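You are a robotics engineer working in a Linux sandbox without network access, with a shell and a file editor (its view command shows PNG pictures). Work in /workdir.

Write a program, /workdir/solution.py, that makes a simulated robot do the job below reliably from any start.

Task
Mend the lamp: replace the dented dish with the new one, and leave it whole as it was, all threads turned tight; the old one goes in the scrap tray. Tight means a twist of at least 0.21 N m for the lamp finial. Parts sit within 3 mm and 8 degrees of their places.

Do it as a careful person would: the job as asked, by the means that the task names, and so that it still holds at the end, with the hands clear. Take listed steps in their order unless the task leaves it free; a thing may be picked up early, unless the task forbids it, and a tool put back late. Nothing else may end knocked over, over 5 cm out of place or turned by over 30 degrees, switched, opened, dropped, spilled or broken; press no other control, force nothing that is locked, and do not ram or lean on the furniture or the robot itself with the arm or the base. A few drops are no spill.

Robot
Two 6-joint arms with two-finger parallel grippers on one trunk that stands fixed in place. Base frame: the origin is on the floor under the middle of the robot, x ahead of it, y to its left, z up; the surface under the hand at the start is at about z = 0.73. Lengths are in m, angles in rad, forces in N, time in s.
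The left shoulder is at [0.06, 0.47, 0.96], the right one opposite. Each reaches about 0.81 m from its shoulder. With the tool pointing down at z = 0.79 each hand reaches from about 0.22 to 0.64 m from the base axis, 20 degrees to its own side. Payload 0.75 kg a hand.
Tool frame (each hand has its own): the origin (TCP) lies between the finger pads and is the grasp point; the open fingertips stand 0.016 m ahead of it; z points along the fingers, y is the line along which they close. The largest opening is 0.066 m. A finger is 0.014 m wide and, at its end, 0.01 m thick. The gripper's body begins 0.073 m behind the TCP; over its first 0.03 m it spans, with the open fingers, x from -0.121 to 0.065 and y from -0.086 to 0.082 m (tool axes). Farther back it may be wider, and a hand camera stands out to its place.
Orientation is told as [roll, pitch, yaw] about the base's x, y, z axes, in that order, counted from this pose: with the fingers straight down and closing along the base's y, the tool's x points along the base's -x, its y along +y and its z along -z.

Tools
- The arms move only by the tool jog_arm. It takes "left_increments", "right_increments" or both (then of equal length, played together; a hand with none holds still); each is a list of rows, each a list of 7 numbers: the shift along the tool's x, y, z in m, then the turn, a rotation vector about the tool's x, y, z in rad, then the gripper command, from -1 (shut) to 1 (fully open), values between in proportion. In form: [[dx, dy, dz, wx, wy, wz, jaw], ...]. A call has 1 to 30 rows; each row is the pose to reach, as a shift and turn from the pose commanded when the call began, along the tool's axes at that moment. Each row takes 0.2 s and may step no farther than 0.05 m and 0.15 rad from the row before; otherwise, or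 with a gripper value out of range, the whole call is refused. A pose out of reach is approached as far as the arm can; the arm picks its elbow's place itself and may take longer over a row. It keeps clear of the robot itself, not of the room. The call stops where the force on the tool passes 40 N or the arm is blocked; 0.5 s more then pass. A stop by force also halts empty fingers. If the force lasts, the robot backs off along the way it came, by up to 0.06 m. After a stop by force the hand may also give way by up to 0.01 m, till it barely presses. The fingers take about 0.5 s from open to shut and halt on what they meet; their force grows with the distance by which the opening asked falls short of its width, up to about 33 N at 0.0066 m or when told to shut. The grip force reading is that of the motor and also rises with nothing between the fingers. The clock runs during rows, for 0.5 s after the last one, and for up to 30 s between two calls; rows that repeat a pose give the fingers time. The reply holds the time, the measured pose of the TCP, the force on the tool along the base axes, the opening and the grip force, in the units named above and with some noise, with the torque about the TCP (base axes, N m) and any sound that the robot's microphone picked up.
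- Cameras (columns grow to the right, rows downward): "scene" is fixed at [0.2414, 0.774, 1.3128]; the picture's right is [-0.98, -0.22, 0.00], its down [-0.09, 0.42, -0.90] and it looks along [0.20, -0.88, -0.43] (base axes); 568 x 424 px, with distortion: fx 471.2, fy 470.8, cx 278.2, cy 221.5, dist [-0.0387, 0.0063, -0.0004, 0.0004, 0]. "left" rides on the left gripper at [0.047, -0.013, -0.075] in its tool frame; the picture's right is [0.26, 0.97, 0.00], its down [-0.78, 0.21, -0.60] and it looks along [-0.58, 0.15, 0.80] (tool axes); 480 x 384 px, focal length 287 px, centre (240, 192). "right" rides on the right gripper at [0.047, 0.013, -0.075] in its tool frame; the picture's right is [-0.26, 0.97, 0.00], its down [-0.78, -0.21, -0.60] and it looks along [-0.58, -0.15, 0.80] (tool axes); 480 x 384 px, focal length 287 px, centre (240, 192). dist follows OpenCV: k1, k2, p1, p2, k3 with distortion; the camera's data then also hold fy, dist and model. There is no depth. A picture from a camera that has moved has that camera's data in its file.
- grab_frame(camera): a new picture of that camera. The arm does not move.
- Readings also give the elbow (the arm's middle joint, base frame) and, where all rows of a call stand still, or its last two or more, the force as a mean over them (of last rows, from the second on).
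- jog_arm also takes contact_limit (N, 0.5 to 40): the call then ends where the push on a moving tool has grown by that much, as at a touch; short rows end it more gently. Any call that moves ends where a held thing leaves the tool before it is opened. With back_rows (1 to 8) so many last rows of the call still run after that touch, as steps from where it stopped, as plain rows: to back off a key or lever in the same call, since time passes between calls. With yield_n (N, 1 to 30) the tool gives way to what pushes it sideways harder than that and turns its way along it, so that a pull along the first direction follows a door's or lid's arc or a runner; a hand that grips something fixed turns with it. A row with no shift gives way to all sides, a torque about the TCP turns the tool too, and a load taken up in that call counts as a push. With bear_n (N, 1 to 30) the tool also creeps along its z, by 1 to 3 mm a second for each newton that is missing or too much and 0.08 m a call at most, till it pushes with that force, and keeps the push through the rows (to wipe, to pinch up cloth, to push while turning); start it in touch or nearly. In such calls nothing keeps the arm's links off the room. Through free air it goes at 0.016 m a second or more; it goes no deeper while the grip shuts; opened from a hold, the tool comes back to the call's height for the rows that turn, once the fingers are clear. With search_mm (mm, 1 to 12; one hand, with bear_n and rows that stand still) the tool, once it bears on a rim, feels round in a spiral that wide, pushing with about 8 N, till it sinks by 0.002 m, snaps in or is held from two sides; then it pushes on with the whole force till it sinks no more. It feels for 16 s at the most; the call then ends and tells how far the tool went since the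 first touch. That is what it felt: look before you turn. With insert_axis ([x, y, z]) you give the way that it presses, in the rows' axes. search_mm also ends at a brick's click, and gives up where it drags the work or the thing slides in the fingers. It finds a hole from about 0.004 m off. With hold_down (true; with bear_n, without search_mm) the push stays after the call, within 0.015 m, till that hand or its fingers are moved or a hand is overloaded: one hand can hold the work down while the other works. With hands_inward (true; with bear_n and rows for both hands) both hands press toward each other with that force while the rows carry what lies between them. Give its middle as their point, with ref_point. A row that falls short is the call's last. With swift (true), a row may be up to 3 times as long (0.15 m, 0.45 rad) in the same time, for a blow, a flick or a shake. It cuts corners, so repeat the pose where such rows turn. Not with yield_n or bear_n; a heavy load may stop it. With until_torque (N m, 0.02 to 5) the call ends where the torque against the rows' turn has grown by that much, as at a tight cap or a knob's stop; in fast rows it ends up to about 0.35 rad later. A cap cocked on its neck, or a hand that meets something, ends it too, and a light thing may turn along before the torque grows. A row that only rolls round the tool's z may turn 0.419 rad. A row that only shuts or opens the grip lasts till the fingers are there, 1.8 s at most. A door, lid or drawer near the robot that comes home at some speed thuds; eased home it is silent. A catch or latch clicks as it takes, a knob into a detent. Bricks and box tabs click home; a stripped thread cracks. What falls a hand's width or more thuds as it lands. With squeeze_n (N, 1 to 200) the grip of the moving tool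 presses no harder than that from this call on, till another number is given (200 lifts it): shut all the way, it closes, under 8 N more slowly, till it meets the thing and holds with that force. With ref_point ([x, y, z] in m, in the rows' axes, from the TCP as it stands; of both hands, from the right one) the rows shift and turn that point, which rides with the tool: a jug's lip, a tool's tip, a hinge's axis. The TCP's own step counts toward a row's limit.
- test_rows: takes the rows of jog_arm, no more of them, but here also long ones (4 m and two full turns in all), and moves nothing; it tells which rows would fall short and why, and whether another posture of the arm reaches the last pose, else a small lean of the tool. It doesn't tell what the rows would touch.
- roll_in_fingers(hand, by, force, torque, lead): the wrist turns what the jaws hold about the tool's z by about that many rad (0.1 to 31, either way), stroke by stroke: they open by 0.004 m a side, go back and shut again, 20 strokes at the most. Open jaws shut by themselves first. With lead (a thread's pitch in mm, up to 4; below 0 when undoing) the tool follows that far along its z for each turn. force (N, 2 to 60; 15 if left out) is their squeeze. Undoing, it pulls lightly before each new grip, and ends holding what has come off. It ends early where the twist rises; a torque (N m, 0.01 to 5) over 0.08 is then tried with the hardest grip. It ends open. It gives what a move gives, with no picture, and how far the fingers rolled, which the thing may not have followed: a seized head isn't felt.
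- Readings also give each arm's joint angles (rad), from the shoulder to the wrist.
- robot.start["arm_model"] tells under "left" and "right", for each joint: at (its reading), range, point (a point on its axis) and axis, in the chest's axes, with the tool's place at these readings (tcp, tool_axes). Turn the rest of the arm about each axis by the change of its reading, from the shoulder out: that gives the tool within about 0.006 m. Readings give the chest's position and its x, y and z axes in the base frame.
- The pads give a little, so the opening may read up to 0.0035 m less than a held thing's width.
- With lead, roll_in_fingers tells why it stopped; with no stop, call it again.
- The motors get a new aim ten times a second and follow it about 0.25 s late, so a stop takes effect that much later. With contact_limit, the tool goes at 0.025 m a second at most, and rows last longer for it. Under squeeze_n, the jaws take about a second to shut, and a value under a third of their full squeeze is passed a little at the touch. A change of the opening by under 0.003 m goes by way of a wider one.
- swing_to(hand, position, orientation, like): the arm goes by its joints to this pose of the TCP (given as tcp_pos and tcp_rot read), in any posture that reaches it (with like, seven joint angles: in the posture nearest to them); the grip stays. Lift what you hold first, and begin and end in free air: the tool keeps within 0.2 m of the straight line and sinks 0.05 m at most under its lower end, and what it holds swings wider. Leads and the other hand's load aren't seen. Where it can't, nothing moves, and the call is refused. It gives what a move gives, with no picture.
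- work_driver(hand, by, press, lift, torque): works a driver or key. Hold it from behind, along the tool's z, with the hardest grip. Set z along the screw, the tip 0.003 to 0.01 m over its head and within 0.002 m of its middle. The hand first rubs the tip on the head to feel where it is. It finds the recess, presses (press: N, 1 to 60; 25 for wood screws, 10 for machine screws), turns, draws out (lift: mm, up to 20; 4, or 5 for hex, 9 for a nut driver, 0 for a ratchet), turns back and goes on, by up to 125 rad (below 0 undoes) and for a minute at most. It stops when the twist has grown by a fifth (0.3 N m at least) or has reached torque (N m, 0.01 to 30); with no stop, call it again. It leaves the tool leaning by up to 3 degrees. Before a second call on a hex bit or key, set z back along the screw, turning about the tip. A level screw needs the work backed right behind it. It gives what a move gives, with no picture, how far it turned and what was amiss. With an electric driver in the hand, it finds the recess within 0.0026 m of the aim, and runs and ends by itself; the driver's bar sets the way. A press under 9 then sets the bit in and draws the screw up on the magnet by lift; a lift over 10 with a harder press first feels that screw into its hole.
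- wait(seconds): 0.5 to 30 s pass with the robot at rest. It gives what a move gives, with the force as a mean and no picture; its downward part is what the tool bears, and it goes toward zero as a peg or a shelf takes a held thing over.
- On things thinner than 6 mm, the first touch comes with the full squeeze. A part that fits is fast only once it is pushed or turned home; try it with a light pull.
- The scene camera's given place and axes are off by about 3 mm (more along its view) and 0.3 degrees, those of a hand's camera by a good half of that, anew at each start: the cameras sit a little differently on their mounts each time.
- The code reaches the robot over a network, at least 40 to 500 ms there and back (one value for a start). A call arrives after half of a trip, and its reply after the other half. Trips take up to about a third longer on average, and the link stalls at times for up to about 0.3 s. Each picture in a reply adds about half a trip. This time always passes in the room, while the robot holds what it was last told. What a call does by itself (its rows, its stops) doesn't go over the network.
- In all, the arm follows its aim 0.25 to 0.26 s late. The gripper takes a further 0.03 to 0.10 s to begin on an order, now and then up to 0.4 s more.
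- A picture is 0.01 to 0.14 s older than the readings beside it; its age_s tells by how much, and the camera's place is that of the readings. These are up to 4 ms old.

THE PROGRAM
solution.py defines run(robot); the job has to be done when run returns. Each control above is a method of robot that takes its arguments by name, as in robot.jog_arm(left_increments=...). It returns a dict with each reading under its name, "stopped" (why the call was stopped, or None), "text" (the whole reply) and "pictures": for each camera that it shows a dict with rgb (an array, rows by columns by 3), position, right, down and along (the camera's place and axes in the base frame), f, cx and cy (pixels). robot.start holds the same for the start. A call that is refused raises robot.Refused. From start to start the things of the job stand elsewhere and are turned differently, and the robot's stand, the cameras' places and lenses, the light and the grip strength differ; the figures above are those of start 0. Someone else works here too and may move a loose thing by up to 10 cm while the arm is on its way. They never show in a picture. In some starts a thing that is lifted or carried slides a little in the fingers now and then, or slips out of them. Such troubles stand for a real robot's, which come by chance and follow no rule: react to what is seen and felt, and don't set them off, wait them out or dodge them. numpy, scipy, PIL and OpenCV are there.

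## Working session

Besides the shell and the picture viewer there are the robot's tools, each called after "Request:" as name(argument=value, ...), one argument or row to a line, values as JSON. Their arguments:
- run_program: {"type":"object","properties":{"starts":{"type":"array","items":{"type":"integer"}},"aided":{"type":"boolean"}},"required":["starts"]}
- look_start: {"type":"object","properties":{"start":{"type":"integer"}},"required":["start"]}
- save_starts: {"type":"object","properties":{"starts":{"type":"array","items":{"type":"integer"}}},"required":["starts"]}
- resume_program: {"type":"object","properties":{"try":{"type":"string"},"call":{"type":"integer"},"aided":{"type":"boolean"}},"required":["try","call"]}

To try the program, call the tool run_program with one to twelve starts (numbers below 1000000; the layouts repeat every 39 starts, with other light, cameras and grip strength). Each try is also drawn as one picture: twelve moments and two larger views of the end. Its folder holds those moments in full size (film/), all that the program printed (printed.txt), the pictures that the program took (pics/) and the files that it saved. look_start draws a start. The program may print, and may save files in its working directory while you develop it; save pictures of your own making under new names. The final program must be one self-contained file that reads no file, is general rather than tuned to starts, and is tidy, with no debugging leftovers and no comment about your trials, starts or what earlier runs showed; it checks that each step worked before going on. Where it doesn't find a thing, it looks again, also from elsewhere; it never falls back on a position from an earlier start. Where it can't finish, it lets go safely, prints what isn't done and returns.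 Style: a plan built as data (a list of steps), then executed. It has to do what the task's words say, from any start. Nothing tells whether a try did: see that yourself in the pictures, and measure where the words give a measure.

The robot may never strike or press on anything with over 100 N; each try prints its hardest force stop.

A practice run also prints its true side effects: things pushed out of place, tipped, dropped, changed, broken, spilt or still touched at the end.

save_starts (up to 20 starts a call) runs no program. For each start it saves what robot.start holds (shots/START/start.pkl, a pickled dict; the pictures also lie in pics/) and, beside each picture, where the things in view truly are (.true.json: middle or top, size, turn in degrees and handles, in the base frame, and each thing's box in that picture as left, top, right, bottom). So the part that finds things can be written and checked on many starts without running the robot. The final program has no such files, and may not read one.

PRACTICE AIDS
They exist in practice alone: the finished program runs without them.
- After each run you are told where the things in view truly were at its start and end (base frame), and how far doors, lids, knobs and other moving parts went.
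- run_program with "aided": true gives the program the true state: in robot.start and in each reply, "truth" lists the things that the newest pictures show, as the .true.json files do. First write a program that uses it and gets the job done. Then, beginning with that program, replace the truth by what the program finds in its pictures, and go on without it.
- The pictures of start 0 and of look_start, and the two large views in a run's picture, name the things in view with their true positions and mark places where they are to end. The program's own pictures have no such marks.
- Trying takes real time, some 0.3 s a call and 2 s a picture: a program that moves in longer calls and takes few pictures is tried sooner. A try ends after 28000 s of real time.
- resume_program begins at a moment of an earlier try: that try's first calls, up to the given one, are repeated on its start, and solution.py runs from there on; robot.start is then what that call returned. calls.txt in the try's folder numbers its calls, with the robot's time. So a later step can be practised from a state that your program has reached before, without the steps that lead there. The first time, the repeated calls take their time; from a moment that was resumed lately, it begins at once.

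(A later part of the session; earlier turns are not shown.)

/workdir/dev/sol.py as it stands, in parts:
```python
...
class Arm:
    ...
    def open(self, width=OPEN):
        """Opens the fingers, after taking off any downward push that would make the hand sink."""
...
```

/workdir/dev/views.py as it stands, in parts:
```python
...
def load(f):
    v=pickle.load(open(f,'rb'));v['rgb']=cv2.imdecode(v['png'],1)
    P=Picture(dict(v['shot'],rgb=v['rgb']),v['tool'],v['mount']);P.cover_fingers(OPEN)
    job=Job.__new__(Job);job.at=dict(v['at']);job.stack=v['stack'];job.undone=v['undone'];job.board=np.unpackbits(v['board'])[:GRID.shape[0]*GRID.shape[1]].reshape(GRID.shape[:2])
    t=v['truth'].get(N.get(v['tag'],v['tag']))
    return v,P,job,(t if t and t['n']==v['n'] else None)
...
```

```bash
cd /workdir; sed -n 1440,1939p dev/sol.py
```

```text
    def rod_view(self, arm, pose):
        """The pose, shifted level so that the camera sees the rod between the picture's edge and the fingers."""
        to_rod = self.at['lamp'].p + (ROD_TIP - 0.06) * UP - pose(arm.mount.p)
        sight, ahead = pose.R @ [-0.16, 0, 1], np.cross(pose.R[:, 1], UP)
        return arm.within_reach(pose + ahead * ((to_rod - sight * to_rod[2] / sight[2]) @ ahead))

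    def over_rod(self, arm, gap, yaw):
        return self.holding(arm, upright(self.at['lamp'].p + (ROD_TIP + gap) * UP, yaw))

    def off_tip(self, arm):
        """Where the held part's bottom is, from the rod's tip."""
        return arm.tool(arm.load_pose.p) - self.at['lamp'].p - ROD_TIP * UP

    def sight_rod(self, arm):
        """Finds the held part and the lamp in one picture. A dish hides the lamp."""
        picture = self.check_hold(arm)
        if 'dish' not in arm.load and not self.look_again(arm, 'lamp', picture):
            raise Trouble('the lamp is not under the hand')

    def onto_rod(self, arm, yaws):
        """Brings the held part over the rod's tip, with the first of these yaws that suits the arm, and gets
        the rod into its bore. The hand first stands a little aside, where its camera sees the rod."""
        part = arm.load
        arm.recall('lamp')
        costs = arm.strain([self.over_rod(arm, 0.004, yaw) for yaw in yaws], self.solids('lamp'))
        yaw = cheapest(yaws, costs + 0.2 * np.arange(len(yaws)), f'bring the {part} over the rod')
        for _ in range(3):
            above = self.over_rod(arm, 0.028, yaw)
            self.travel(arm, arm.within_reach(above) if 'dish' in part else self.rod_view(arm, above))
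            self.sight_rod(arm)
            arm.move(self.over_rod(arm, 0.014, yaw))
            arm.settle(self.over_rod(arm, 0.005, yaw), (0.001, 0.001, 0.002))
            arm.press_down(3, 0.01)
            if self.off_tip(arm)[2] > -0.005:
                arm.press_down(3, 0.008, search_mm=5)
            if self.off_tip(arm)[2] < -0.005:
                return yaw
            arm.move(arm.tool + 0.02 * UP)
        raise Trouble(f'the {part} does not go onto the rod')

    def onto_thread(self, arm, yaw):
        """Sets the held finial on the rod's tip, where it sinks in only if it is well centred.
        The hand looks while it bears on the tip, and tries again beside each miss."""
        arm.recall('lamp')
        self.travel(arm, self.rod_view(arm, self.over_rod(arm, 0.028, yaw)))
        self.sight_rod(arm)
        goal = self.over_rod(arm, 0.004, yaw)
        for _ in range(8):
            arm.move(goal + 0.008 * UP)
            arm.settle(goal, (0.0007, 0.0007, 0.002))
            arm.press_down(3, 0.022)
            self.sight_rod(arm)
            miss = self.off_tip(arm)
            if norm(miss[:2]) + max(miss[2], -0.0005) < 0.0012:
                return
            goal += miss * [-1, -1, 0] + max(miss[2] - 0.002, 0) * -UP
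            arm.move(arm.tool + 0.01 * UP)
        raise Trouble('the finial does not take on its thread')

    def check_top(self, arm, part):
        """Sets the stack by whether a new picture shows the lamp with this part on top or without it.
        Tells whether the lamp could be made out."""
        picture, before, fits = arm.picture(), self.stack, []
        below = [name for name in self.stack if name != part]
        for self.stack in (below, below + [part]):
            fits.append(self.fit(picture, 'lamp', self.at['lamp'], [0.006, 0.006, 0.004], 0.025, 'dish' in part))
        seated = bool(fits[1].merit > fits[0].merit)
        self.stack = below + [part] * seated if fits[seated].score > FAIR else before
        if fits[seated].score > SURE:
            self.accept(arm, picture, 'lamp', fits[seated])
        return fits[seated].score > FAIR

    def free_hand(self, arm):
        """Takes the hand out of where a step broke off: straight up with a part, backward without."""
        if arm.load and arm.read('width') > EMPTY:
            rise = BOARD + ROD_TIP + 0.03 - lowest(arm.load, arm.tool @ arm.load_pose)
            if rise < 0.02 or self.pull_up(arm, min(rise, 0.12)):
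                return
        arm.load = None
        arm.open(min(OPEN, arm.read('width') + 0.026))
        if arm.tool.p[2] < BOARD + 0.29:
            arm.move(arm.tool + -0.075 * arm.tool.z)
        arm.open()

    def review_top(self, part):
        """Goes to see whether this part is on top of the lamp. Returns the arm that looked."""
        arm = self.call(self.nearest(self.at['lamp'].p))
        arm.recall('lamp')
        for _ in range(3):
            seat = self.seat(part)
            lean = self.best_way(part, [('lamp', seat)], [arm])[1]
            heading = cheapest(HEADINGS, self.grip_costs(arm, part, ('lamp', seat), lean), 'look at the lamp')
            self.travel(arm, self.stand_off(arm, part, 'lamp', grip_pose(part, seat, heading, lean)))
            if self.check_top(arm, part):
                return arm
            self.find(arm, 'lamp')
        raise Trouble('the lamp cannot be made out')

    def find_in_dish(self, part):
        """Searches the bowl of the dish on top of the lamp for a part. Tells whether it lies there."""
        dish = self.stack[-1]
        if 'dish' not in dish:
            return False
        picture, floor = self.review_top(dish).picture(), self.seat(dish) + 0.01 * UP
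        guesses = [floor + rot(angle * UP) @ [0.03, 0, 0] for angle in HEADINGS[::5]]
        fits = [self.fit(picture, part, guess, [0.007, 0.007, 0.003], 0.012, any_way=True) for guess in guesses]
        fits = [fit for fit in fits if fit.score > SURE and norm((middle(part, fit.pose) - floor.p)[:2]) > 0.022]
        if fits:
            self.at[part] = best_of(fits).pose
        return bool(fits)

    def missing(self):
        return [part for part in PARTS if part not in self.stack and part not in self.at]

    def empty_hands(self):
        for arm in self.arms:
            self.free_hand(arm)
        for arm in self.arms:
            if arm.load:
                self.astray.add(arm.load)
                self.park(arm)

    def in_tray(self, part):
        return part in self.at and all(np.abs(self.at['tray'].inv(middle(part, self.at[part]))) < [0.025, 0.025, 0.04])

# ---------------------------------------------------------------- the steps of the job

# Twist as read, N m: where the finial meets its seat, and where it is nearly as tight as asked.
SNUG, STIFF = 0.12, 0.19
NUDGE = 0.08          # a step in tightening
ASKEW = 0.35          # a lamp that has been dragged farther round than this is turned back
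ROD_LEANS = LEANS[:6]


class Job(Handler):
    def __init__(self, robot):
        super().__init__(robot)
        self.fitter = None      # the arm that puts the new dish on
        self.spouts = 0.0       # which way the dented dish pointed, as that arm saw it
        self.turning = None     # the arm that turns the finial
        self.lean = 0.0         # of its hand
        self.stand = None       # where the lamp stood when that hand came to it
        self.pointed = []       # which way the lamp pointed at each of that hand's grips

    def turner(self):
        self.turning = self.nearest(self.at['lamp'].p, self.turning)
        return self.call(self.turning)

    @property
    def sweep(self):
        """Half of a stroke. An upright hand rolls; a leaning one has to swing round the lamp."""
        return 0.8 if self.lean else 2.75

    def outward(self, arm):
        return arm.heading_to(self.at['lamp'].p)

    def swung(self, arm):
        """How far the hand is turned from the middle of a stroke."""
        return wrap(bearing(arm.tool.R[:, 1]) - TURN / 4 - self.outward(arm))

    def choose_lean(self, arm, least=0.0, spare=0.022):
        """The hand leans no more than it takes to have some stretch to spare all through a stroke."""
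        base = self.at['lamp'] + (ROD_TIP + 0.006) * UP
        for self.lean in [lean for lean in (0.0, *np.arange(0.12, 0.8, 0.04)) if lean >= least]:
            headings = self.outward(arm) + self.sweep * np.array([-1, 0, 1])
            if all(arm.reaches(grip_pose('finial', base, heading, self.lean), spare) for heading in headings):
                return self.lean
        raise Trouble('the finial is out of reach')

    def swing(self, arm, by, **options):
        """Turns the hand about the lamp's axis, anticlockwise from above. Returns why it stopped."""
        if not self.lean:
            return arm.roll(-by, **options)
        start, axis = arm.tool, self.at['lamp'].p
        angles = np.linspace(0, by, int(abs(by) / 0.08) + 2)[1:]
        return arm.follow([arm.solve(start.turned(rot(angle * UP), axis))[0] for angle in angles], **options)

    def stroke(self, arm, by, **options):
        """Swings with the finial in the fingers, and counts how far it went. Returns why it stopped.
        Strokes tend to walk the lamp aside, so the hand holds against that."""
        walked, before = (self.at['lamp'].p - self.stand) * [1, 1, 0], self.swung(arm)
        if norm(walked) > 0.003:
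            arm.tug(-unit(walked) * min(0.5 * norm(walked), 0.004))
        stopped = self.swing(arm, by, **options)
        self.undone = min(self.undone + self.swung(arm) - before, THREAD)
        return stopped

    def round_finial(self, arm):
        self.reach_for(arm, 'finial', lambda: (self.outward(arm), self.choose_lean(arm)))
        self.stand = self.at['lamp'].p

    def regrip(self, arm, start, squeeze):
        """Swings the open fingers toward this start of a stroke and grips the finial there.
        Returns how far the foot has turned since the last look."""
        self.choose_lean(arm, self.lean, 0.012)
        yaw, start = self.at['lamp'].yaw, np.clip(start, -self.sweep, self.sweep)
        self.swing(arm, start - self.swung(arm))
        for _ in range(3):
            self.centre(arm, 'finial', self.outward(arm) + start, self.lean)
            if self.grasp(arm, 'finial', squeeze):
                self.pointed.append(self.at['lamp'].yaw)
                spun = wrap(self.pointed[-1] - yaw, SPOUTS)
                self.undone -= spun * bool(self.undone)
                return spun
            arm.open()
        raise Trouble('the fingers get no hold on the finial')

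    def loosen(self, arm):
        """Breaks the finial loose, pressing so that the foot stays."""
        for press in (8, 12, 16):
            self.regrip(arm, -np.pi, FIRM)
            arm.press_down(press, 0.01)
            self.swing(arm, 1.2, **arm.pressing(press))
            self.undone = 1.2 * (arm.twist() > -STIFF)
            arm.open()
            if self.undone:
                return
        raise Trouble('the finial does not come loose')

    def unscrew(self, arm):
        """Unscrews the finial, stroke by stroke, and lifts it off. The last stroke goes past the thread's end.
        It pulls a little, so that the thread does not bind, with a grip too light to lift the lamp."""
        self.round_finial(arm)
        if not self.undone:
            self.loosen(arm)
        while self.undone < THREAD - 0.4:
            self.regrip(arm, -np.pi, CARRY)
            self.stroke(arm, min(2 * self.sweep, THREAD - 0.2 - self.undone), **arm.pressing(3))
            arm.open()
        self.regrip(arm, -0.8, LIGHT)
        arm.tug(0.004 * UP)
        self.stroke(arm, 1.6)
        self.lift(arm, 'finial')
        if not arm.holds(PARTS['finial'].grip):
            arm.load = None
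            raise Trouble('the finial is still on its thread')
        arm.shut(CARRY)

    def set_aside(self, part):
        """Takes the top part off the lamp and stands it on the board."""
        if part in self.stack:
            arm = self.turner()
            self.unscrew(arm) if part == 'finial' else self.take(arm, part)
            self.park(arm)

    def note_spouts(self, part):
        """Notes which way the old dish points. The arms' headings differ by some degrees,
        so this is left to the one that will put the new dish on."""
        end = self.home(part)
        arm = (self.through_arm('new dish', end, self.arms, ROD_LEANS)
               or self.best_way('new dish', [end], self.arms, ROD_LEANS)[0])
        self.look_over(arm, 'lamp')
        self.fitter, self.spouts = arm, self.at['lamp'].yaw

    def scrap(self, part):
        """Takes the top part off the lamp and lays it in the tray."""
        if not self.fitter:
            self.note_spouts(part)
        if self.in_tray(part):
            return
        arm = self.carrier(part, ('tray', self.at['tray']), self.arms, LEANS)
        self.look_over(arm, 'tray')
        self.take(arm, part, [('tray', self.at['tray'])])
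        arm.recall('tray')
        bases = self.bases_at(arm, self.at['tray'].p + 0.004 * UP)
        base = cheapest(bases, self.put_costs(arm, bases, 'tray'), 'reach the tray')
        self.travel(arm, self.holding(arm, base + 0.08 * UP))
        self.check_hold(arm)
        self.set_down(arm, base)
        self.look_over(arm, 'tray')
        if not self.look(arm, part) or not self.in_tray(part):
            raise Trouble(f'the {part} does not lie in the tray')

    def fetch_dish(self, arm, part):
        """Takes the dish so that its spouts can point as the old ones did. The dish will hide the lamp,
        so the hand first looks at the rod from where it will hold the dish."""
        way = []

        def viewpoint():
            costs = [2 * lean + self.grip_costs(arm, part, ('lamp', self.seat(part)), lean, self.spouts + HEADINGS)
                     + np.tile(self.grip_costs(arm, part, self.home(part), lean, self.at[part].yaw + HEADINGS)
                               .reshape(5, -1).min(0), 5) for lean in LEANS]
            way[:] = cheapest([(self.spouts + turn, lean) for lean in LEANS for turn in HEADINGS], np.ravel(costs),
                              f'bring the {part} to the lamp')
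            return self.rod_view(arm, grip_pose(part, self.at['lamp'] + (ROD_TIP + 0.04) * UP, *way))

        self.visit(arm, 'lamp', viewpoint)
        arm.move(self.rod_view(arm, grip_pose(part, self.at['lamp'] + (ROD_TIP + 0.004) * UP, *way)))
        self.look_again(arm, 'lamp')
        self.take(arm, part, leans=way[1:], turn=way[0] - self.spouts)

    def points_right(self):
        self.look_over(self.fitter, 'lamp')
        return abs(wrap(self.at['lamp'].yaw - self.spouts, SPOUTS)) < 0.11

    def fit_on(self, part):
        """Takes a part from the board and slides it down the rod."""
        dish = 'dish' in part
        if part in self.stack[:-1] or part in self.stack and (not dish or self.points_right()):
            return
        self.set_aside(part)
        end = 'lamp', self.seat(part)
        arm = self.carrier(part, end, [self.fitter] if dish else self.arms, ROD_LEANS)
        self.fetch_dish(arm, part) if dish else self.take(arm, part, [end])
        turns = np.array(sorted(wrap(HEADINGS), key=abs))
        yaws = self.spouts + turns[np.abs(wrap(turns, SPOUTS)) < 0.01] if dish else self.yaws.get(part, 0.0) + turns
        yaw = self.onto_rod(arm, yaws)
        arm.move(arm.tool + min(0.006 - self.height_over(arm, self.seat(part)), 0) * UP, pace=0.3)
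        self.lower(arm, self.seat(part))
        if dish:
            self.at['lamp'] = upright(self.at['lamp'].p, yaw)
        self.let_go(arm, 'lamp')
        self.check_top(arm, part)
        if part not in self.stack or dish and not self.points_right():
            raise Trouble(f'the {part} does not sit in its place')

    def turn_down(self, arm):
        """One stroke of screwing the finial on. Tells whether it came to its seat."""
        stopped = self.stroke(arm, -self.sweep - self.swung(arm), until_torque=SNUG, **arm.pressing(3))
        return self.undone < TURN and (stopped or arm.twist() > 1.3 * SNUG)

    def start_thread(self, arm):
        """Takes the finial from the board, and gives it its first stroke on the rod before letting go."""
        arm.recall('lamp')
        leans = [self.choose_lean(arm)]
        self.take(self.carrier('finial', ('lamp', self.seat('finial')), [arm], leans), 'finial', leans=leans)
        self.onto_thread(arm, (arm.tool @ arm.load_pose).yaw - self.swung(arm) + self.sweep)
        if abs(arm.lean - self.lean) > 0.07:
            raise Trouble('the finial has slid in the fingers')
        self.undone, self.stand = THREAD, self.at['lamp'].p
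        self.turn_down(arm)
        self.sight_rod(arm)
        if norm(self.off_tip(arm)[:2]) > 0.002:
            raise Trouble('the finial has left its thread')
        self.stack.append('finial')
        arm.load = None
        arm.open()

    def screw_on(self):
        """Sets the finial on the rod and turns it down until it is snug."""
        arm = self.turner()
        self.round_finial(arm) if 'finial' in self.stack else self.start_thread(arm)
        while self.undone > -2 * TURN:
            self.regrip(arm, np.pi, CARRY)
            snug = self.turn_down(arm)
            arm.open()
            if snug:
                self.undone = 0.0
                arm.move(self.stand_off(arm, 'finial', 'lamp', arm.tool))
                return
        raise Trouble('the finial turns without coming to its seat')

    def pull_tight(self, arm):
        """Turns the finial on in small steps, pressing so that the foot stays, until it has gone so far
        against a stiff twist that the pads slip, which they do at well over the twist asked."""
        self.regrip(arm, 4 * NUDGE, FIRM)
        gone, press = 0.0, 8
        for _ in range(16):
            axis, stiff = arm.tool.inv @ self.at['lamp'], []
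            arm.press_down(press, 0.01)
            while len(stiff) < 9 and sum(stiff) < 6:
                arm.nudge(-NUDGE, axis, **arm.pressing(press))
                stiff.append(arm.twist() > STIFF)
            arm.open()
            spun = abs(self.regrip(arm, 4 * NUDGE, FIRM))
            gone = gone * any(stiff) + NUDGE * sum(stiff) - spun
            press = min(press + 4 * (spun > 0.15), 16)
            if gone > 0.7:
                arm.open()
                return
        raise Trouble('the finial does not get tight')

    def tighten(self):
        """Tightens the finial. A lamp that the strokes have dragged askew is then turned back by it,
        and the finial is tightened once more."""
        arm = self.turner()
        self.round_finial(arm)
        self.pull_tight(arm)
        dragged = np.clip(wrap(np.diff(self.pointed), SPOUTS).sum(), -0.55, 0.55)
        if abs(dragged) > ASKEW:
            self.regrip(arm, dragged / 2, FIRM)
            self.swing(arm, -dragged)
            self.at['lamp'] @= upright([0, 0, 0], -dragged)
            arm.open()
            self.pull_tight(arm)
        arm.move(self.stand_off(arm, 'finial', 'lamp', arm.tool))

    def stand_back(self):
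        """Takes the hands away, one of them to where it sees the whole lamp."""
        self.look_over(self.turner(), 'lamp')

    def strip(self, height=BOARD):
        """Takes off the lamp what can overhang a part that lies at this height."""
        while PARTS[self.stack[-1]].grip and self.seat(self.stack[-1]).p[2] > height:
            top = self.stack[-1]
            self.scrap(top) if top == 'dented dish' else self.set_aside(top)

    def track_down(self, part):
        """Finds a part that has fallen: on the open board, in the lamp's dish, or hidden under that."""
        self.astray.add(part)
        arm = self.nearest(self.at['lamp'].p)
        try:
            self.find(arm, part)
        except Trouble:
            self.strip(self.seat('new dish').p[2])
            if not self.find_in_dish(part):
                self.strip()
                self.find(arm, part)

    def apart(self, one, other):
        return norm((self.at[one].p - self.at[other].p)[:2])

    def make_room(self, part):
        """Moves the things round a part, the nearest first, until a hand can get at it."""
        for name in sorted(set(self.at) - {part, 'tray'}, key=partial(self.apart, part)):
            if self.apart(part, name) > 0.25 or min(self.shift_costs(part)) < LAST_RESORT:
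                break
            if name == 'lamp':
                self.strip(self.at[part].p[2])
            elif not self.in_tray(name) and min(self.shift_costs(name)) < LAST_RESORT:
                self.shift(name)

    def retrieve(self, part):
        """Leaves a loose part where and how it can be taken for its next step."""
        if part == 'dented dish' and self.in_tray(part):
            return
        if 'dish' in part and self.at[part].z[2] < 0:
            raise Trouble(f'the {part} lies upside down, where the fingers get no hold on it')
        overhung = part in self.astray and (min(self.built_up_to(part).shift_costs(part))
                                            > min(self.built_up_to('new dish').shift_costs(part)) + 3)
        if overhung:
            self.strip(self.at[part].p[2])
        cramped = overhung or self.retake_cost(part, self.at[part]) >= LAST_RESORT
        for _ in range(6):
            if not (cramped or fallen(self.at[part])):
                return
            self.make_room(part)
            self.shift(part)
            cramped = False
        raise Trouble(f'the {part} cannot be stood up')

    def recover(self):
        """After a failed step: leaves the hands empty and clear, and every part at a known place. A part that
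        went astray may have slid back onto the lamp, and its top one may have fallen off."""
        self.empty_hands()
        if not self.board.any():
            return
        top = PARTS[self.stack[-1]]
        nexts = [part for part in self.missing() if abs(PARTS[part].seat - top.seat - top.height) < MM]
        if nexts or top.grip:
            self.review_top((nexts or self.stack)[-1])
        for part in self.missing():
            self.track_down(part)
        for part in sorted(set(PARTS) & set(self.at), key=lambda part: (part not in self.astray, part)):
            self.retrieve(part)
        self.astray &= {'dented dish'}

    def withdraw(self):
        self.empty_hands()
        for arm in self.arms:
            self.go_to(arm, REST)


PLAN = [
    ('find the lamp, the new dish and the tray', Job.survey),
    ('unscrew the finial', Job.set_aside, 'finial'),
    ('take off the collar', Job.set_aside, 'collar'),
    ('take off the short stem', Job.set_aside, 'short stem'),
    ('lay the dented dish in the tray', Job.scrap, 'dented dish'),
    ('put on the new dish', Job.fit_on, 'new dish'),
    ('put on the short stem', Job.fit_on, 'short stem'),
    ('put on the collar', Job.fit_on, 'collar'),
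    ('screw on the finial', Job.screw_on),
    ('tighten the finial', Job.tighten),
    ('take the hands away and look the lamp over', Job.stand_back),
]
TRIES = 7             # of any one step


def run(robot):
    job, done, failures = Job(robot), [], Counter()
    while failures[len(done)] < TRIES:
        try:
            if failures:
                job.recover()
            for name, step, *arguments in PLAN:
                if name not in done or step is Job.fit_on:      # a recovery may have taken parts off again
                    step(job, *arguments)
                    done += [name] * (name not in done)
            print('The lamp is mended.')
            return
        except (Trouble, robot.Refused) as trouble:
            print(f'Could not {PLAN[len(done)][0]}: {trouble}')
            failures[len(done)] += 1
    try:
        job.withdraw()
    except (Trouble, robot.Refused) as trouble:
        print(f'Could not withdraw: {trouble}')
    print('Not done: ' + '; '.join(name for name, *_ in PLAN[len(done):]))
```

Request:
run_program(
  starts=[200,201,202,203,204,205],
  aided=false,
)

```text
start 200: the program ran to its end; ended at 929 s after 373 calls; force stops 0; side effects: none; picture: runs/042_start200/film.png
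truly, at the start (base frame, m): lamp foot middle [0.332, -0.145, 0.847], turned -130.0 degrees; long stem middle [0.332, -0.145, 0.818], turned -130.0 degrees; dish middle [0.431, -0.344, 0.765], turned -108.0 degrees; short stem middle [0.332, -0.145, 0.905], turned -130.0 degrees; lotus collar middle [0.332, -0.145, 0.932], turned -130.0 degrees; lamp finial middle [0.332, -0.145, 0.967], turned -130.0 degrees; dented dish middle [0.332, -0.145, 0.867], turned -130.0 degrees; scrap tray top [0.406, 0.085, 0.749], turned -89.0 degrees; scrap tray middle [0.406, 0.085, 0.757], turned -89.0 degrees; red work board middle [0.395, -0.19, 0.737], turned -89.0 degrees
truly, at the end (base frame, m): lamp foot middle [0.33, -0.141, 0.847], turned -134.0 degrees; long stem middle [0.331, -0.141, 0.818], turned -134.0 degrees; dish middle [0.33, -0.14, 0.867], turned 82.0 degrees; short stem middle [0.33, -0.14, 0.905], turned -132.0 degrees; lotus collar middle [0.33, -0.14, 0.932], turned -135.0 degrees; lamp finial middle [0.33, -0.141, 0.967], turned 42.0 degrees; dented dish middle [0.402, 0.088, 0.769], turned -103.0 degrees; scrap tray top [0.406, 0.085, 0.749], turned -89.0 degrees; red work board middle [0.395, -0.19, 0.737], turned -89.0 degrees; scrap tray middle [0.406, 0.085, 0.757], turned -89.0 degrees
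The lamp is mended.

start 201: the program ran to its end; ended at 875 s after 439 calls; force stops 0; side effects: none; picture: runs/042_start201/film.png
truly, at the start (base frame, m): lamp foot middle [0.377, -0.045, 0.847], turned -137.0 degrees; long stem middle [0.377, -0.045, 0.818], turned -137.0 degrees; dish middle [0.367, -0.321, 0.765], turned -16.0 degrees; short stem middle [0.377, -0.045, 0.905], turned -137.0 degrees; lotus collar middle [0.377, -0.045, 0.932], turned -137.0 degrees; lamp finial middle [0.377, -0.045, 0.967], turned -137.0 degrees; dented dish middle [0.377, -0.045, 0.867], turned -137.0 degrees; scrap tray top [0.457, 0.255, 0.749], turned -89.0 degrees; red work board middle [0.446, -0.02, 0.737], turned -89.0 degrees; scrap tray middle [0.457, 0.255, 0.757], turned -89.0 degrees
truly, at the end (base frame, m): lamp foot middle [0.384, -0.031, 0.847], turned -147.0 degrees; long stem middle [0.384, -0.031, 0.818], turned -148.0 degrees; dish middle [0.384, -0.031, 0.867], turned 140.0 degrees; short stem middle [0.384, -0.031, 0.905], turned -147.0 degrees; lotus collar middle [0.384, -0.03, 0.932], turned -148.0 degrees; lamp finial middle [0.384, -0.031, 0.967], turned 16.0 degrees; dented dish middle [0.465, 0.261, 0.769], turned -147.0 degrees; scrap tray top [0.457, 0.255, 0.749], turned -89.0 degrees; red work board middle [0.446, -0.02, 0.737], turned -89.0 degrees; scrap tray middle [0.457, 0.255, 0.757], turned -89.0 degrees
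The lamp is mended.

start 202: the program ran to its end; ended at 1721 s after 776 calls; force stops 0; side effects: none; picture: runs/042_start202/film.png
truly, at the start (base frame, m): lamp foot middle [0.411, -0.041, 0.847], turned -38.0 degrees; long stem middle [0.411, -0.041, 0.818], turned -38.0 degrees; dish middle [0.432, -0.223, 0.765], turned 70.0 degrees; short stem middle [0.411, -0.041, 0.905], turned -38.0 degrees; lotus collar middle [0.411, -0.041, 0.932], turned -38.0 degrees; lamp finial middle [0.411, -0.041, 0.967], turned -38.0 degrees; dented dish middle [0.411, -0.041, 0.867], turned -38.0 degrees; scrap tray top [0.417, 0.202, 0.749], turned -90.0 degrees; red work board middle [0.4, -0.073, 0.737], turned -90.0 degrees; scrap tray middle [0.417, 0.202, 0.757], turned -90.0 degrees
truly, at the end (base frame, m): lamp foot middle [0.414, -0.032, 0.847], turned -46.0 degrees; long stem middle [0.414, -0.032, 0.818], turned -46.0 degrees; dish middle [0.414, -0.032, 0.867], turned 26.0 degrees; short stem middle [0.414, -0.032, 0.905], turned -42.0 degrees; lotus collar middle [0.414, -0.032, 0.932], turned -82.0 degrees; lamp finial middle [0.414, -0.032, 0.967], turned 15.0 degrees; dented dish middle [0.422, 0.2, 0.769], turned -76.0 degrees; scrap tray top [0.418, 0.203, 0.749], turned -90.0 degrees; red work board middle [0.401, -0.072, 0.737], turned -90.0 degrees; leaflet middle [0.702, -0.059, 0.863], turned -89.0 degrees; scrap tray middle [0.418, 0.203, 0.757], turned -90.0 degrees
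The lamp is mended.

start 203: the program ran to its end; ended at 1670 s after 766 calls; force stops 0; side effects: none; picture: runs/042_start203/film.png
truly, at the start (base frame, m): lamp foot middle [0.483, -0.105, 0.847], turned -90.0 degrees; long stem middle [0.483, -0.105, 0.818], turned -90.0 degrees; dish middle [0.366, -0.29, 0.765], turned -134.0 degrees; short stem middle [0.483, -0.105, 0.905], turned -90.0 degrees; lotus collar middle [0.483, -0.105, 0.932], turned -90.0 degrees; lamp finial middle [0.483, -0.105, 0.967], turned -90.0 degrees; dented dish middle [0.483, -0.105, 0.867], turned -90.0 degrees; scrap tray top [0.417, 0.249, 0.749], turned -90.0 degrees; red work board middle [0.402, -0.026, 0.737], turned -90.0 degrees; scrap tray middle [0.417, 0.249, 0.757], turned -90.0 degrees
truly, at the end (base frame, m): lamp foot middle [0.488, -0.097, 0.847], turned -95.0 degrees; long stem middle [0.489, -0.097, 0.818], turned -95.0 degrees; dish middle [0.488, -0.098, 0.867], turned -167.0 degrees; short stem middle [0.488, -0.098, 0.905], turned -95.0 degrees; lotus collar middle [0.488, -0.098, 0.932], turned -95.0 degrees; lamp finial middle [0.488, -0.097, 0.967], turned -63.0 degrees; dented dish middle [0.415, 0.252, 0.769], turned -177.0 degrees; scrap tray top [0.418, 0.25, 0.749], turned -90.0 degrees; red work board middle [0.403, -0.025, 0.737], turned -90.0 degrees; leaflet middle [0.726, 0.019, 0.863], turned -90.0 degrees; scrap tray middle [0.418, 0.25, 0.757], turned -90.0 degrees
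The lamp is mended.

start 204: the program ran to its end; ended at 798 s after 379 calls; force stops 0; side effects: none; picture: runs/042_start204/film.png
truly, at the start (base frame, m): lamp foot middle [0.341, -0.151, 0.847], turned -81.0 degrees; long stem middle [0.341, -0.151, 0.818], turned -81.0 degrees; dish middle [0.501, -0.239, 0.765], turned 35.0 degrees; short stem middle [0.341, -0.151, 0.905], turned -81.0 degrees; lotus collar middle [0.341, -0.151, 0.932], turned -81.0 degrees; lamp finial middle [0.341, -0.151, 0.967], turned -81.0 degrees; dented dish middle [0.341, -0.151, 0.867], turned -81.0 degrees; scrap tray top [0.467, 0.149, 0.749], turned -90.0 degrees; scrap tray middle [0.467, 0.149, 0.757], turned -90.0 degrees; red work board middle [0.452, -0.126, 0.737], turned -90.0 degrees
truly, at the end (base frame, m): lamp foot middle [0.349, -0.13, 0.847], turned -94.0 degrees; long stem middle [0.35, -0.129, 0.818], turned -95.0 degrees; dish middle [0.35, -0.13, 0.867], turned -95.0 degrees; short stem middle [0.35, -0.129, 0.905], turned -95.0 degrees; lotus collar middle [0.35, -0.13, 0.932], turned -96.0 degrees; lamp finial middle [0.349, -0.13, 0.967], turned 76.0 degrees; dented dish middle [0.463, 0.15, 0.769], turned -148.0 degrees; scrap tray top [0.467, 0.149, 0.749], turned -90.0 degrees; red work board middle [0.452, -0.126, 0.737], turned -90.0 degrees
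The lamp is mended.

start 205: the program ran to its end; ended at 1036 s after 443 calls; force stops 0; side effects: none; picture: runs/042_start205/film.png
truly, at the start (base frame, m): lamp foot middle [0.399, -0.088, 0.847], turned -62.0 degrees; long stem middle [0.399, -0.088, 0.818], turned -62.0 degrees; dish middle [0.356, -0.273, 0.765], turned -42.0 degrees; short stem middle [0.399, -0.088, 0.905], turned -62.0 degrees; lotus collar middle [0.399, -0.088, 0.932], turned -62.0 degrees; lamp finial middle [0.399, -0.088, 0.967], turned -62.0 degrees; dented dish middle [0.399, -0.088, 0.867], turned -62.0 degrees; scrap tray top [0.456, 0.244, 0.749], turned -89.0 degrees; red work board middle [0.444, -0.031, 0.737], turned -89.0 degrees; scrap tray middle [0.456, 0.244, 0.757], turned -89.0 degrees
truly, at the end (base frame, m): lamp foot middle [0.41, -0.083, 0.847], turned -71.0 degrees; long stem middle [0.41, -0.083, 0.818], turned -71.0 degrees; dish middle [0.41, -0.083, 0.867], turned -144.0 degrees; short stem middle [0.41, -0.083, 0.905], turned -70.0 degrees; lotus collar middle [0.41, -0.083, 0.932], turned -33.0 degrees; lamp finial middle [0.41, -0.083, 0.967], turned 98.0 degrees; dented dish middle [0.451, 0.241, 0.769], turned -169.0 degrees; scrap tray top [0.456, 0.244, 0.749], turned -89.0 degrees; red work board middle [0.444, -0.031, 0.737], turned -89.0 degrees
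The lamp is mended.
```

View /workdir/runs/042_start202/film.png

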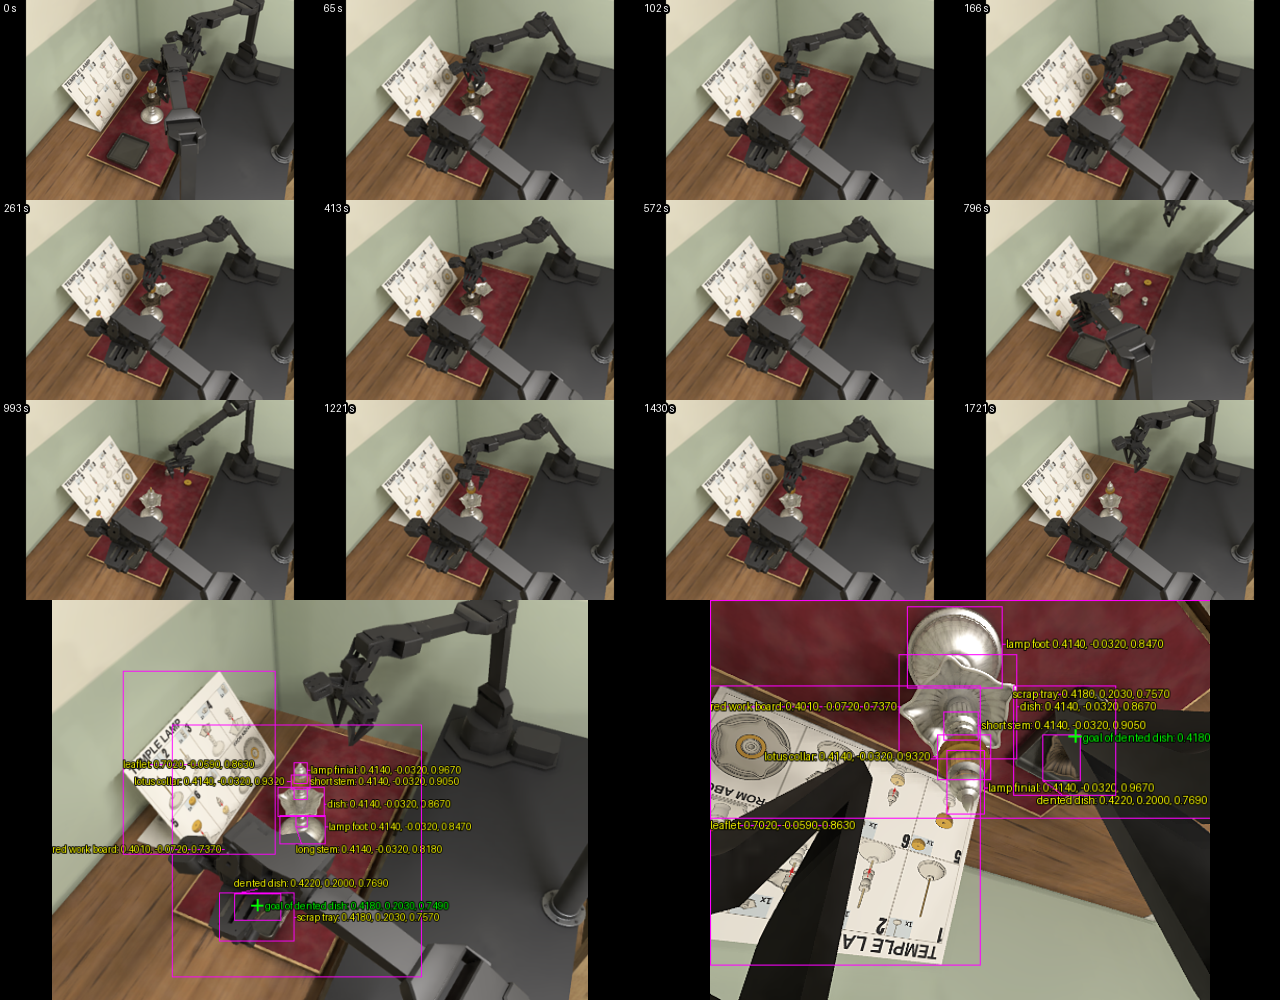

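```bash
cd /workdir; ls runs/042_start202 runs/042_start202/film; ls runs/042_start202/pics | tail -5; cat runs/042_start202/printed.txt; python - <<'E'
import json,glob
f=sorted(glob.glob('shots/*/pics/*scene.true.json'))[0]
print(f); print(json.dumps(json.load(open(f)))[:3000])
E
```

```text
runs/042_start202:
calls.txt
film
film.png
pics
printed.txt
solution.py

runs/042_start202/film:
00_0s.png
01_65s.png
02_102s.png
03_166s.png
04_261s.png
05_413s.png
06_572s.png
07_796s.png
08_993s.png
09_1221s.png
10_1430s.png
11_1721s.png
819_right.png
833_right.json
833_right.png
840_right.json
840_right.png
The lamp is mended.
shots/0/pics/000_scene.true.json
{"time_s": 0.0, "things": [{"name": "lamp foot", "centre": [0.403, -0.126, 0.847], "size": [0.116, 0.116, 0.204], "yaw": -45.0, "tilt": 0, "foot_top_z": [0.745, 0.948], "box": [267, 258, 319, 289]}, {"name": "long stem", "centre": [0.403, -0.126, 0.818], "size": [0.03, 0.03, 0.058], "yaw": -45.0, "tilt": 0, "foot_top_z": [0.789, 0.847], "box": [286, 239, 300, 262]}, {"name": "dish", "centre": [0.57, -0.162, 0.765], "size": [0.104, 0.099, 0.04], "yaw": -94.0, "tilt": 0, "foot_top_z": [0.745, 0.785], "box": [202, 241, 250, 264]}, {"name": "short stem", "centre": [0.403, -0.126, 0.905], "size": [0.03, 0.03, 0.036], "yaw": -45.0, "tilt": 0, "foot_top_z": [0.887, 0.923], "box": [286, 204, 301, 221]}, {"name": "lotus collar", "centre": [0.403, -0.126, 0.932], "size": [0.043, 0.043, 0.018], "yaw": -45.0, "tilt": 0, "foot_top_z": [0.923, 0.941], "box": [283, 192, 305, 205]}, {"name": "lamp finial", "centre": [0.403, -0.126, 0.967], "size": [0.029, 0.029, 0.052], "yaw": -45.0, "tilt": 0, "foot_top_z": [0.941, 0.993], "box": [287, 171, 301, 198]}, {"name": "dented dish", "centre": [0.403, -0.126, 0.867], "size": [0.104, 0.099, 0.04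], "yaw": -45.0, "tilt": 0, "foot_top_z": [0.847, 0.887], "box": [266, 215, 316, 239]}, {"name": "scrap tray", "top": [0.512, 0.16, 0.749], "size": [0.144, 0.144], "yaw": -90.0}, {"name": "red work board", "centre": [0.499, -0.115, 0.737], "size": [0.74, 0.37, 0.015], "yaw": -90.0, "tilt": 0, "foot_top_z": [0.73, 0.745], "box": [87, 204, 345, 417]}, {"name": "scrap tray", "centre": [0.512, 0.16, 0.757], "size": [0.15, 0.15, 0.024], "yaw": -90.0, "tilt": 0, "foot_top_z": [0.745, 0.769], "box": [144, 311, 253, 386]}]}
```

```bash
cd /workdir; ls runs/042_start202/pics/*.png | wc -l; python - <<'E'
import glob,cv2,numpy as np
best=[]
for f in sorted(glob.glob('runs/042_start20[25]/pics/*.png')):
    im=cv2.imread(f); h=cv2.cvtColor(im,cv2.COLOR_BGR2HSV)
    m=((h[...,0]>12)&(h[...,0]<30)&(h[...,1]>140)&(h[...,2]>130)).astype(np.uint8)
    m=cv2.morphologyEx(m,cv2.MORPH_OPEN,np.ones((3,3)))
    n,l,s,c=cv2.connectedComponentsWithStats(m)
    if n>1:
        k=1+s[1:,4].argmax(); best.append((s[k,4],f,c[k]))
best.sort(key=lambda b:-b[0])
tiles=[]
for a,f,c in best[:24:2]:
    im=cv2.copyMakeBorder(cv2.imread(f),100,100,100,100,0)
    x,y=int(c[0])+100,int(c[1])+100
    tiles.append(cv2.resize(im[y-100:y+100,x-100:x+100],(320,320),interpolation=cv2.INTER_CUBIC)); print(a,f)
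cv2.imwrite('dev/s.png',np.vstack([np.hstack(tiles[i:i+4]) for i in (0,4,8)]))
E
```

```text
111
10307 runs/042_start205/pics/303_right.png
9035 runs/042_start202/pics/483_right.png
8098 runs/042_start205/pics/176_right.png
6432 runs/042_start205/pics/293_right.png
6016 runs/042_start202/pics/366_right.png
5646 runs/042_start205/pics/170_right.png
3894 runs/042_start205/pics/106_right.png
3618 runs/042_start205/pics/041_right.png
3580 runs/042_start205/pics/325_right.png
3335 runs/042_start205/pics/062_right.png
2920 runs/042_start205/pics/332_right.png
2756 runs/042_start202/pics/547_right.png
```

View /workdir/dev/s.png

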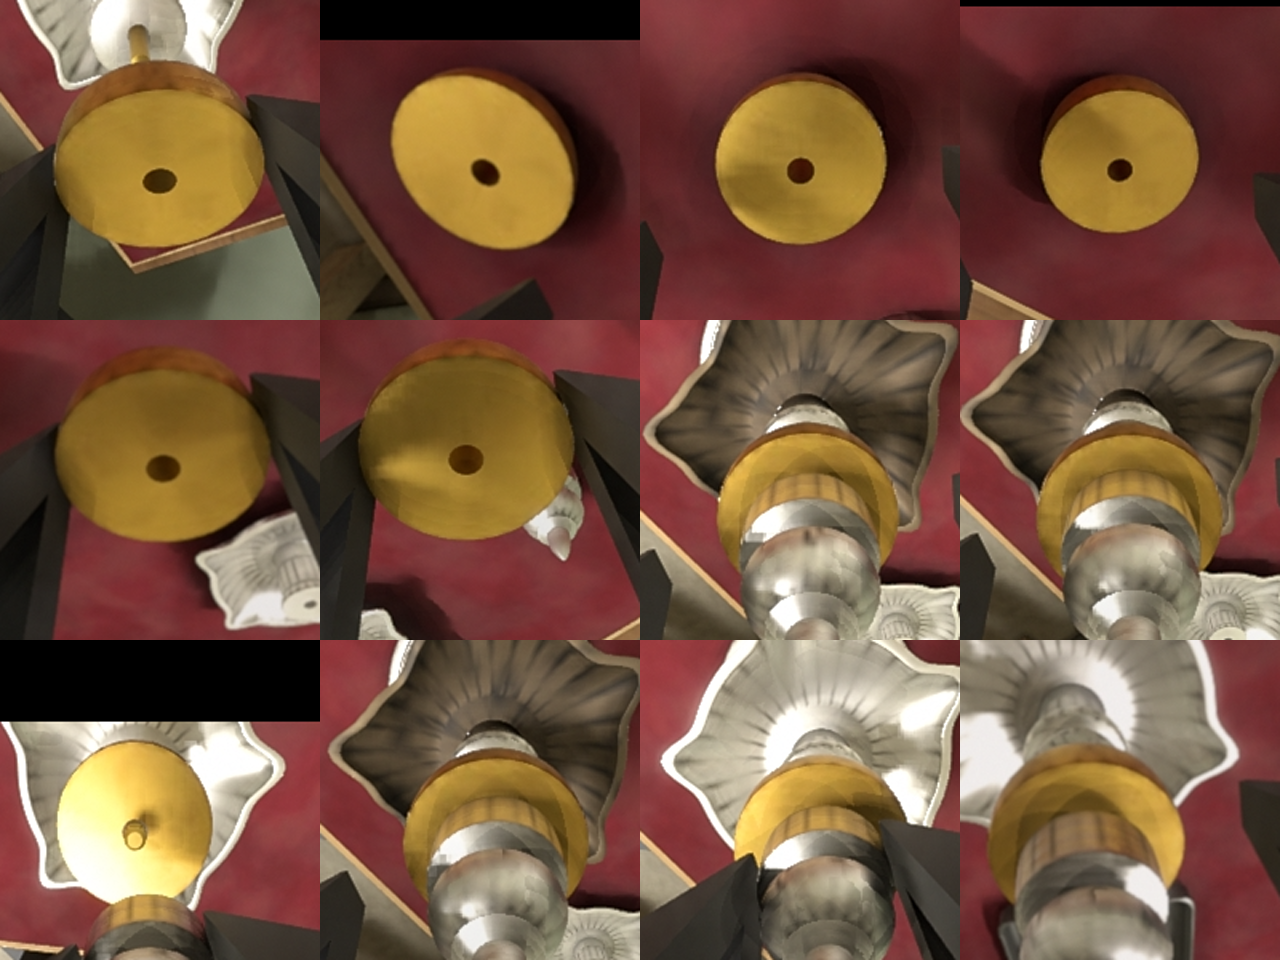

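Request:
run_program(
  starts=[206,207,208,209,210,211],
  aided=false,
)

```text
start 206: the program ran to its end; ended at 1551 s after 768 calls; force stops 0; side effects: none; picture: runs/043_start206/film.png
truly, at the start (base frame, m): lamp foot middle [0.439, 0.04, 0.847], turned -100.0 degrees; long stem middle [0.439, 0.04, 0.818], turned -100.0 degrees; dish middle [0.463, -0.269, 0.765], turned 41.0 degrees; short stem middle [0.439, 0.04, 0.905], turned -100.0 degrees; lotus collar middle [0.439, 0.04, 0.932], turned -100.0 degrees; lamp finial middle [0.439, 0.04, 0.967], turned -100.0 degrees; dented dish middle [0.439, 0.04, 0.867], turned -100.0 degrees; scrap tray top [0.468, 0.232, 0.749], turned -90.0 degrees; red work board middle [0.453, -0.043, 0.737], turned -90.0 degrees; scrap tray middle [0.468, 0.232, 0.757], turned -90.0 degrees
truly, at the end (base frame, m): lamp foot middle [0.45, 0.034, 0.847], turned -108.0 degrees; long stem middle [0.45, 0.033, 0.818], turned -108.0 degrees; dish middle [0.45, 0.033, 0.867], turned -180.0 degrees; short stem middle [0.45, 0.033, 0.905], turned 144.0 degrees; lotus collar middle [0.45, 0.034, 0.932], turned -113.0 degrees; lamp finial middle [0.45, 0.034, 0.967], turned -44.0 degrees; dented dish middle [0.466, 0.23, 0.769], turned -74.0 degrees; scrap tray top [0.469, 0.231, 0.749], turned -90.0 degrees; scrap tray middle [0.469, 0.231, 0.757], turned -90.0 degrees; red work board middle [0.453, -0.044, 0.737], turned -90.0 degrees
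The lamp is mended.

start 207: the program ran to its end; ended at 796 s after 388 calls; force stops 0; side effects: none; picture: runs/043_start207/film.png
truly, at the start (base frame, m): lamp foot middle [0.452, -0.11, 0.847], turned -138.0 degrees; long stem middle [0.452, -0.11, 0.818], turned -138.0 degrees; dish middle [0.476, -0.331, 0.765], turned 8.0 degrees; short stem middle [0.452, -0.11, 0.905], turned -138.0 degrees; lotus collar middle [0.452, -0.11, 0.932], turned -138.0 degrees; lamp finial middle [0.452, -0.11, 0.967], turned -138.0 degrees; dented dish middle [0.452, -0.11, 0.867], turned -138.0 degrees; scrap tray top [0.467, 0.099, 0.749], turned -90.0 degrees; red work board middle [0.452, -0.176, 0.737], turned -90.0 degrees; scrap tray middle [0.467, 0.099, 0.757], turned -90.0 degrees
truly, at the end (base frame, m): lamp foot middle [0.45, -0.106, 0.847], turned -143.0 degrees; long stem middle [0.451, -0.105, 0.818], turned -143.0 degrees; dish middle [0.451, -0.105, 0.867], turned 144.0 degrees; short stem middle [0.45, -0.105, 0.905], turned -144.0 degrees; lotus collar middle [0.45, -0.105, 0.932], turned -144.0 degrees; lamp finial middle [0.45, -0.106, 0.967], turned 17.0 degrees; dented dish middle [0.467, 0.097, 0.769], turned 165.0 degrees; scrap tray top [0.467, 0.099, 0.749], turned -90.0 degrees; red work board middle [0.452, -0.176, 0.737], turned -90.0 degrees; scrap tray middle [0.467, 0.099, 0.757], turned -90.0 degrees; leaflet middle [0.764, -0.121, 0.863], turned -88.0 degrees
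The lamp is mended.

start 208: the program ran to its end; ended at 922 s after 424 calls; force stops 0; side effects: none; picture: runs/043_start208/film.png
truly, at the start (base frame, m): lamp foot middle [0.398, -0.054, 0.847], turned -149.0 degrees; long stem middle [0.398, -0.054, 0.818], turned -149.0 degrees; dish middle [0.369, -0.245, 0.765], turned 149.0 degrees; short stem middle [0.398, -0.054, 0.905], turned -149.0 degrees; lotus collar middle [0.398, -0.054, 0.932], turned -149.0 degrees; lamp finial middle [0.398, -0.054, 0.967], turned -149.0 degrees; dented dish middle [0.398, -0.054, 0.867], turned -149.0 degrees; scrap tray top [0.367, 0.149, 0.749], turned -90.0 degrees; scrap tray middle [0.367, 0.149, 0.757], turned -90.0 degrees; red work board middle [0.352, -0.126, 0.737], turned -90.0 degrees
truly, at the end (base frame, m): lamp foot middle [0.407, -0.046, 0.847], turned -167.0 degrees; long stem middle [0.408, -0.046, 0.818], turned -168.0 degrees; dish middle [0.408, -0.046, 0.867], turned -166.0 degrees; short stem middle [0.408, -0.046, 0.905], turned -101.0 degrees; lotus collar middle [0.407, -0.046, 0.932], turned -170.0 degrees; lamp finial middle [0.407, -0.046, 0.967], turned -10.0 degrees; dented dish middle [0.371, 0.151, 0.769], turned -7.0 degrees; scrap tray top [0.367, 0.149, 0.749], turned -90.0 degrees; red work board middle [0.352, -0.126, 0.737], turned -90.0 degrees; scrap tray middle [0.367, 0.149, 0.757], turned -90.0 degrees; leaflet middle [0.68, -0.122, 0.863], turned -91.0 degrees
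Could not take off the short stem: the short stem slipped out of the fingers
Could not put on the short stem: the short stem slipped out of the fingers
The lamp is mended.

start 209: the program ran to its end; ended at 782 s after 390 calls; force stops 0; side effects: none; picture: runs/043_start209/film.png
truly, at the start (base frame, m): lamp foot middle [0.35, -0.182, 0.847], turned -55.0 degrees; long stem middle [0.35, -0.182, 0.818], turned -55.0 degrees; dish middle [0.524, -0.212, 0.765], turned 14.0 degrees; short stem middle [0.35, -0.182, 0.905], turned -55.0 degrees; lotus collar middle [0.35, -0.182, 0.932], turned -55.0 degrees; lamp finial middle [0.35, -0.182, 0.967], turned -55.0 degrees; dented dish middle [0.35, -0.182, 0.867], turned -55.0 degrees; scrap tray top [0.464, 0.167, 0.749], turned -89.0 degrees; scrap tray middle [0.464, 0.167, 0.757], turned -89.0 degrees; red work board middle [0.452, -0.108, 0.737], turned -89.0 degrees
truly, at the end (base frame, m): lamp foot middle [0.356, -0.175, 0.847], turned -68.0 degrees; long stem middle [0.356, -0.175, 0.818], turned -69.0 degrees; dish middle [0.356, -0.175, 0.867], turned -68.0 degrees; short stem middle [0.356, -0.175, 0.905], turned -68.0 degrees; lotus collar middle [0.356, -0.175, 0.932], turned -70.0 degrees; lamp finial middle [0.356, -0.175, 0.967], turned 100.0 degrees; dented dish middle [0.458, 0.152, 0.769], turned 64.0 degrees; scrap tray top [0.464, 0.167, 0.749], turned -89.0 degrees; red work board middle [0.452, -0.108, 0.737], turned -89.0 degrees
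The lamp is mended.

start 210: the program ran to its end; ended at 876 s after 401 calls; force stops 0; side effects: none; picture: runs/043_start210/film.png
truly, at the start (base frame, m): lamp foot middle [0.34, -0.048, 0.847], turned -70.0 degrees; long stem middle [0.34, -0.048, 0.818], turned -70.0 degrees; dish middle [0.455, -0.351, 0.765], turned 38.0 degrees; short stem middle [0.34, -0.048, 0.905], turned -70.0 degrees; lotus collar middle [0.34, -0.048, 0.932], turned -70.0 degrees; lamp finial middle [0.34, -0.048, 0.967], turned -70.0 degrees; dented dish middle [0.34, -0.048, 0.867], turned -70.0 degrees; scrap tray top [0.471, 0.212, 0.749], turned -91.0 degrees; red work board middle [0.453, -0.063, 0.737], turned -91.0 degrees; scrap tray middle [0.471, 0.212, 0.757], turned -91.0 degrees
truly, at the end (base frame, m): lamp foot middle [0.34, -0.047, 0.847], turned -75.0 degrees; long stem middle [0.341, -0.048, 0.818], turned -74.0 degrees; dish middle [0.34, -0.048, 0.867], turned -75.0 degrees; short stem middle [0.341, -0.048, 0.905], turned -75.0 degrees; lotus collar middle [0.34, -0.048, 0.932], turned -75.0 degrees; lamp finial middle [0.34, -0.047, 0.967], turned 105.0 degrees; dented dish middle [0.468, 0.212, 0.769], turned -51.0 degrees; scrap tray top [0.471, 0.212, 0.749], turned -91.0 degrees; red work board middle [0.453, -0.063, 0.737], turned -91.0 degrees
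The lamp is mended.

start 211: the program ran to its end; ended at 1561 s after 782 calls; force stops 0; side effects: none; picture: runs/043_start211/film.png
truly, at the start (base frame, m): lamp foot middle [0.409, 0.009, 0.847], turned -107.0 degrees; long stem middle [0.409, 0.009, 0.818], turned -107.0 degrees; dish middle [0.32, -0.141, 0.765], turned -21.0 degrees; short stem middle [0.409, 0.009, 0.905], turned -107.0 degrees; lotus collar middle [0.409, 0.009, 0.932], turned -107.0 degrees; lamp finial middle [0.409, 0.009, 0.967], turned -107.0 degrees; dented dish middle [0.409, 0.009, 0.867], turned -107.0 degrees; scrap tray top [0.419, 0.208, 0.749], turned -90.0 degrees; red work board middle [0.403, -0.066, 0.737], turned -90.0 degrees; scrap tray middle [0.419, 0.208, 0.757], turned -90.0 degrees
truly, at the end (base frame, m): lamp foot middle [0.417, 0.015, 0.847], turned -103.0 degrees; dish middle [0.418, 0.015, 0.867], turned -103.0 degrees; short stem middle [0.418, 0.015, 0.905], turned -104.0 degrees; lotus collar middle [0.418, 0.015, 0.932], turned -96.0 degrees; lamp finial middle [0.417, 0.015, 0.967], turned -17.0 degrees; dented dish middle [0.415, 0.205, 0.769], turned -79.0 degrees; scrap tray top [0.42, 0.209, 0.749], turned -90.0 degrees; red work board middle [0.404, -0.066, 0.737], turned -90.0 degrees; scrap tray middle [0.42, 0.209, 0.757], turned -90.0 degrees; leaflet middle [0.73, -0.016, 0.863], turned -89.0 degrees
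The lamp is mended.
```

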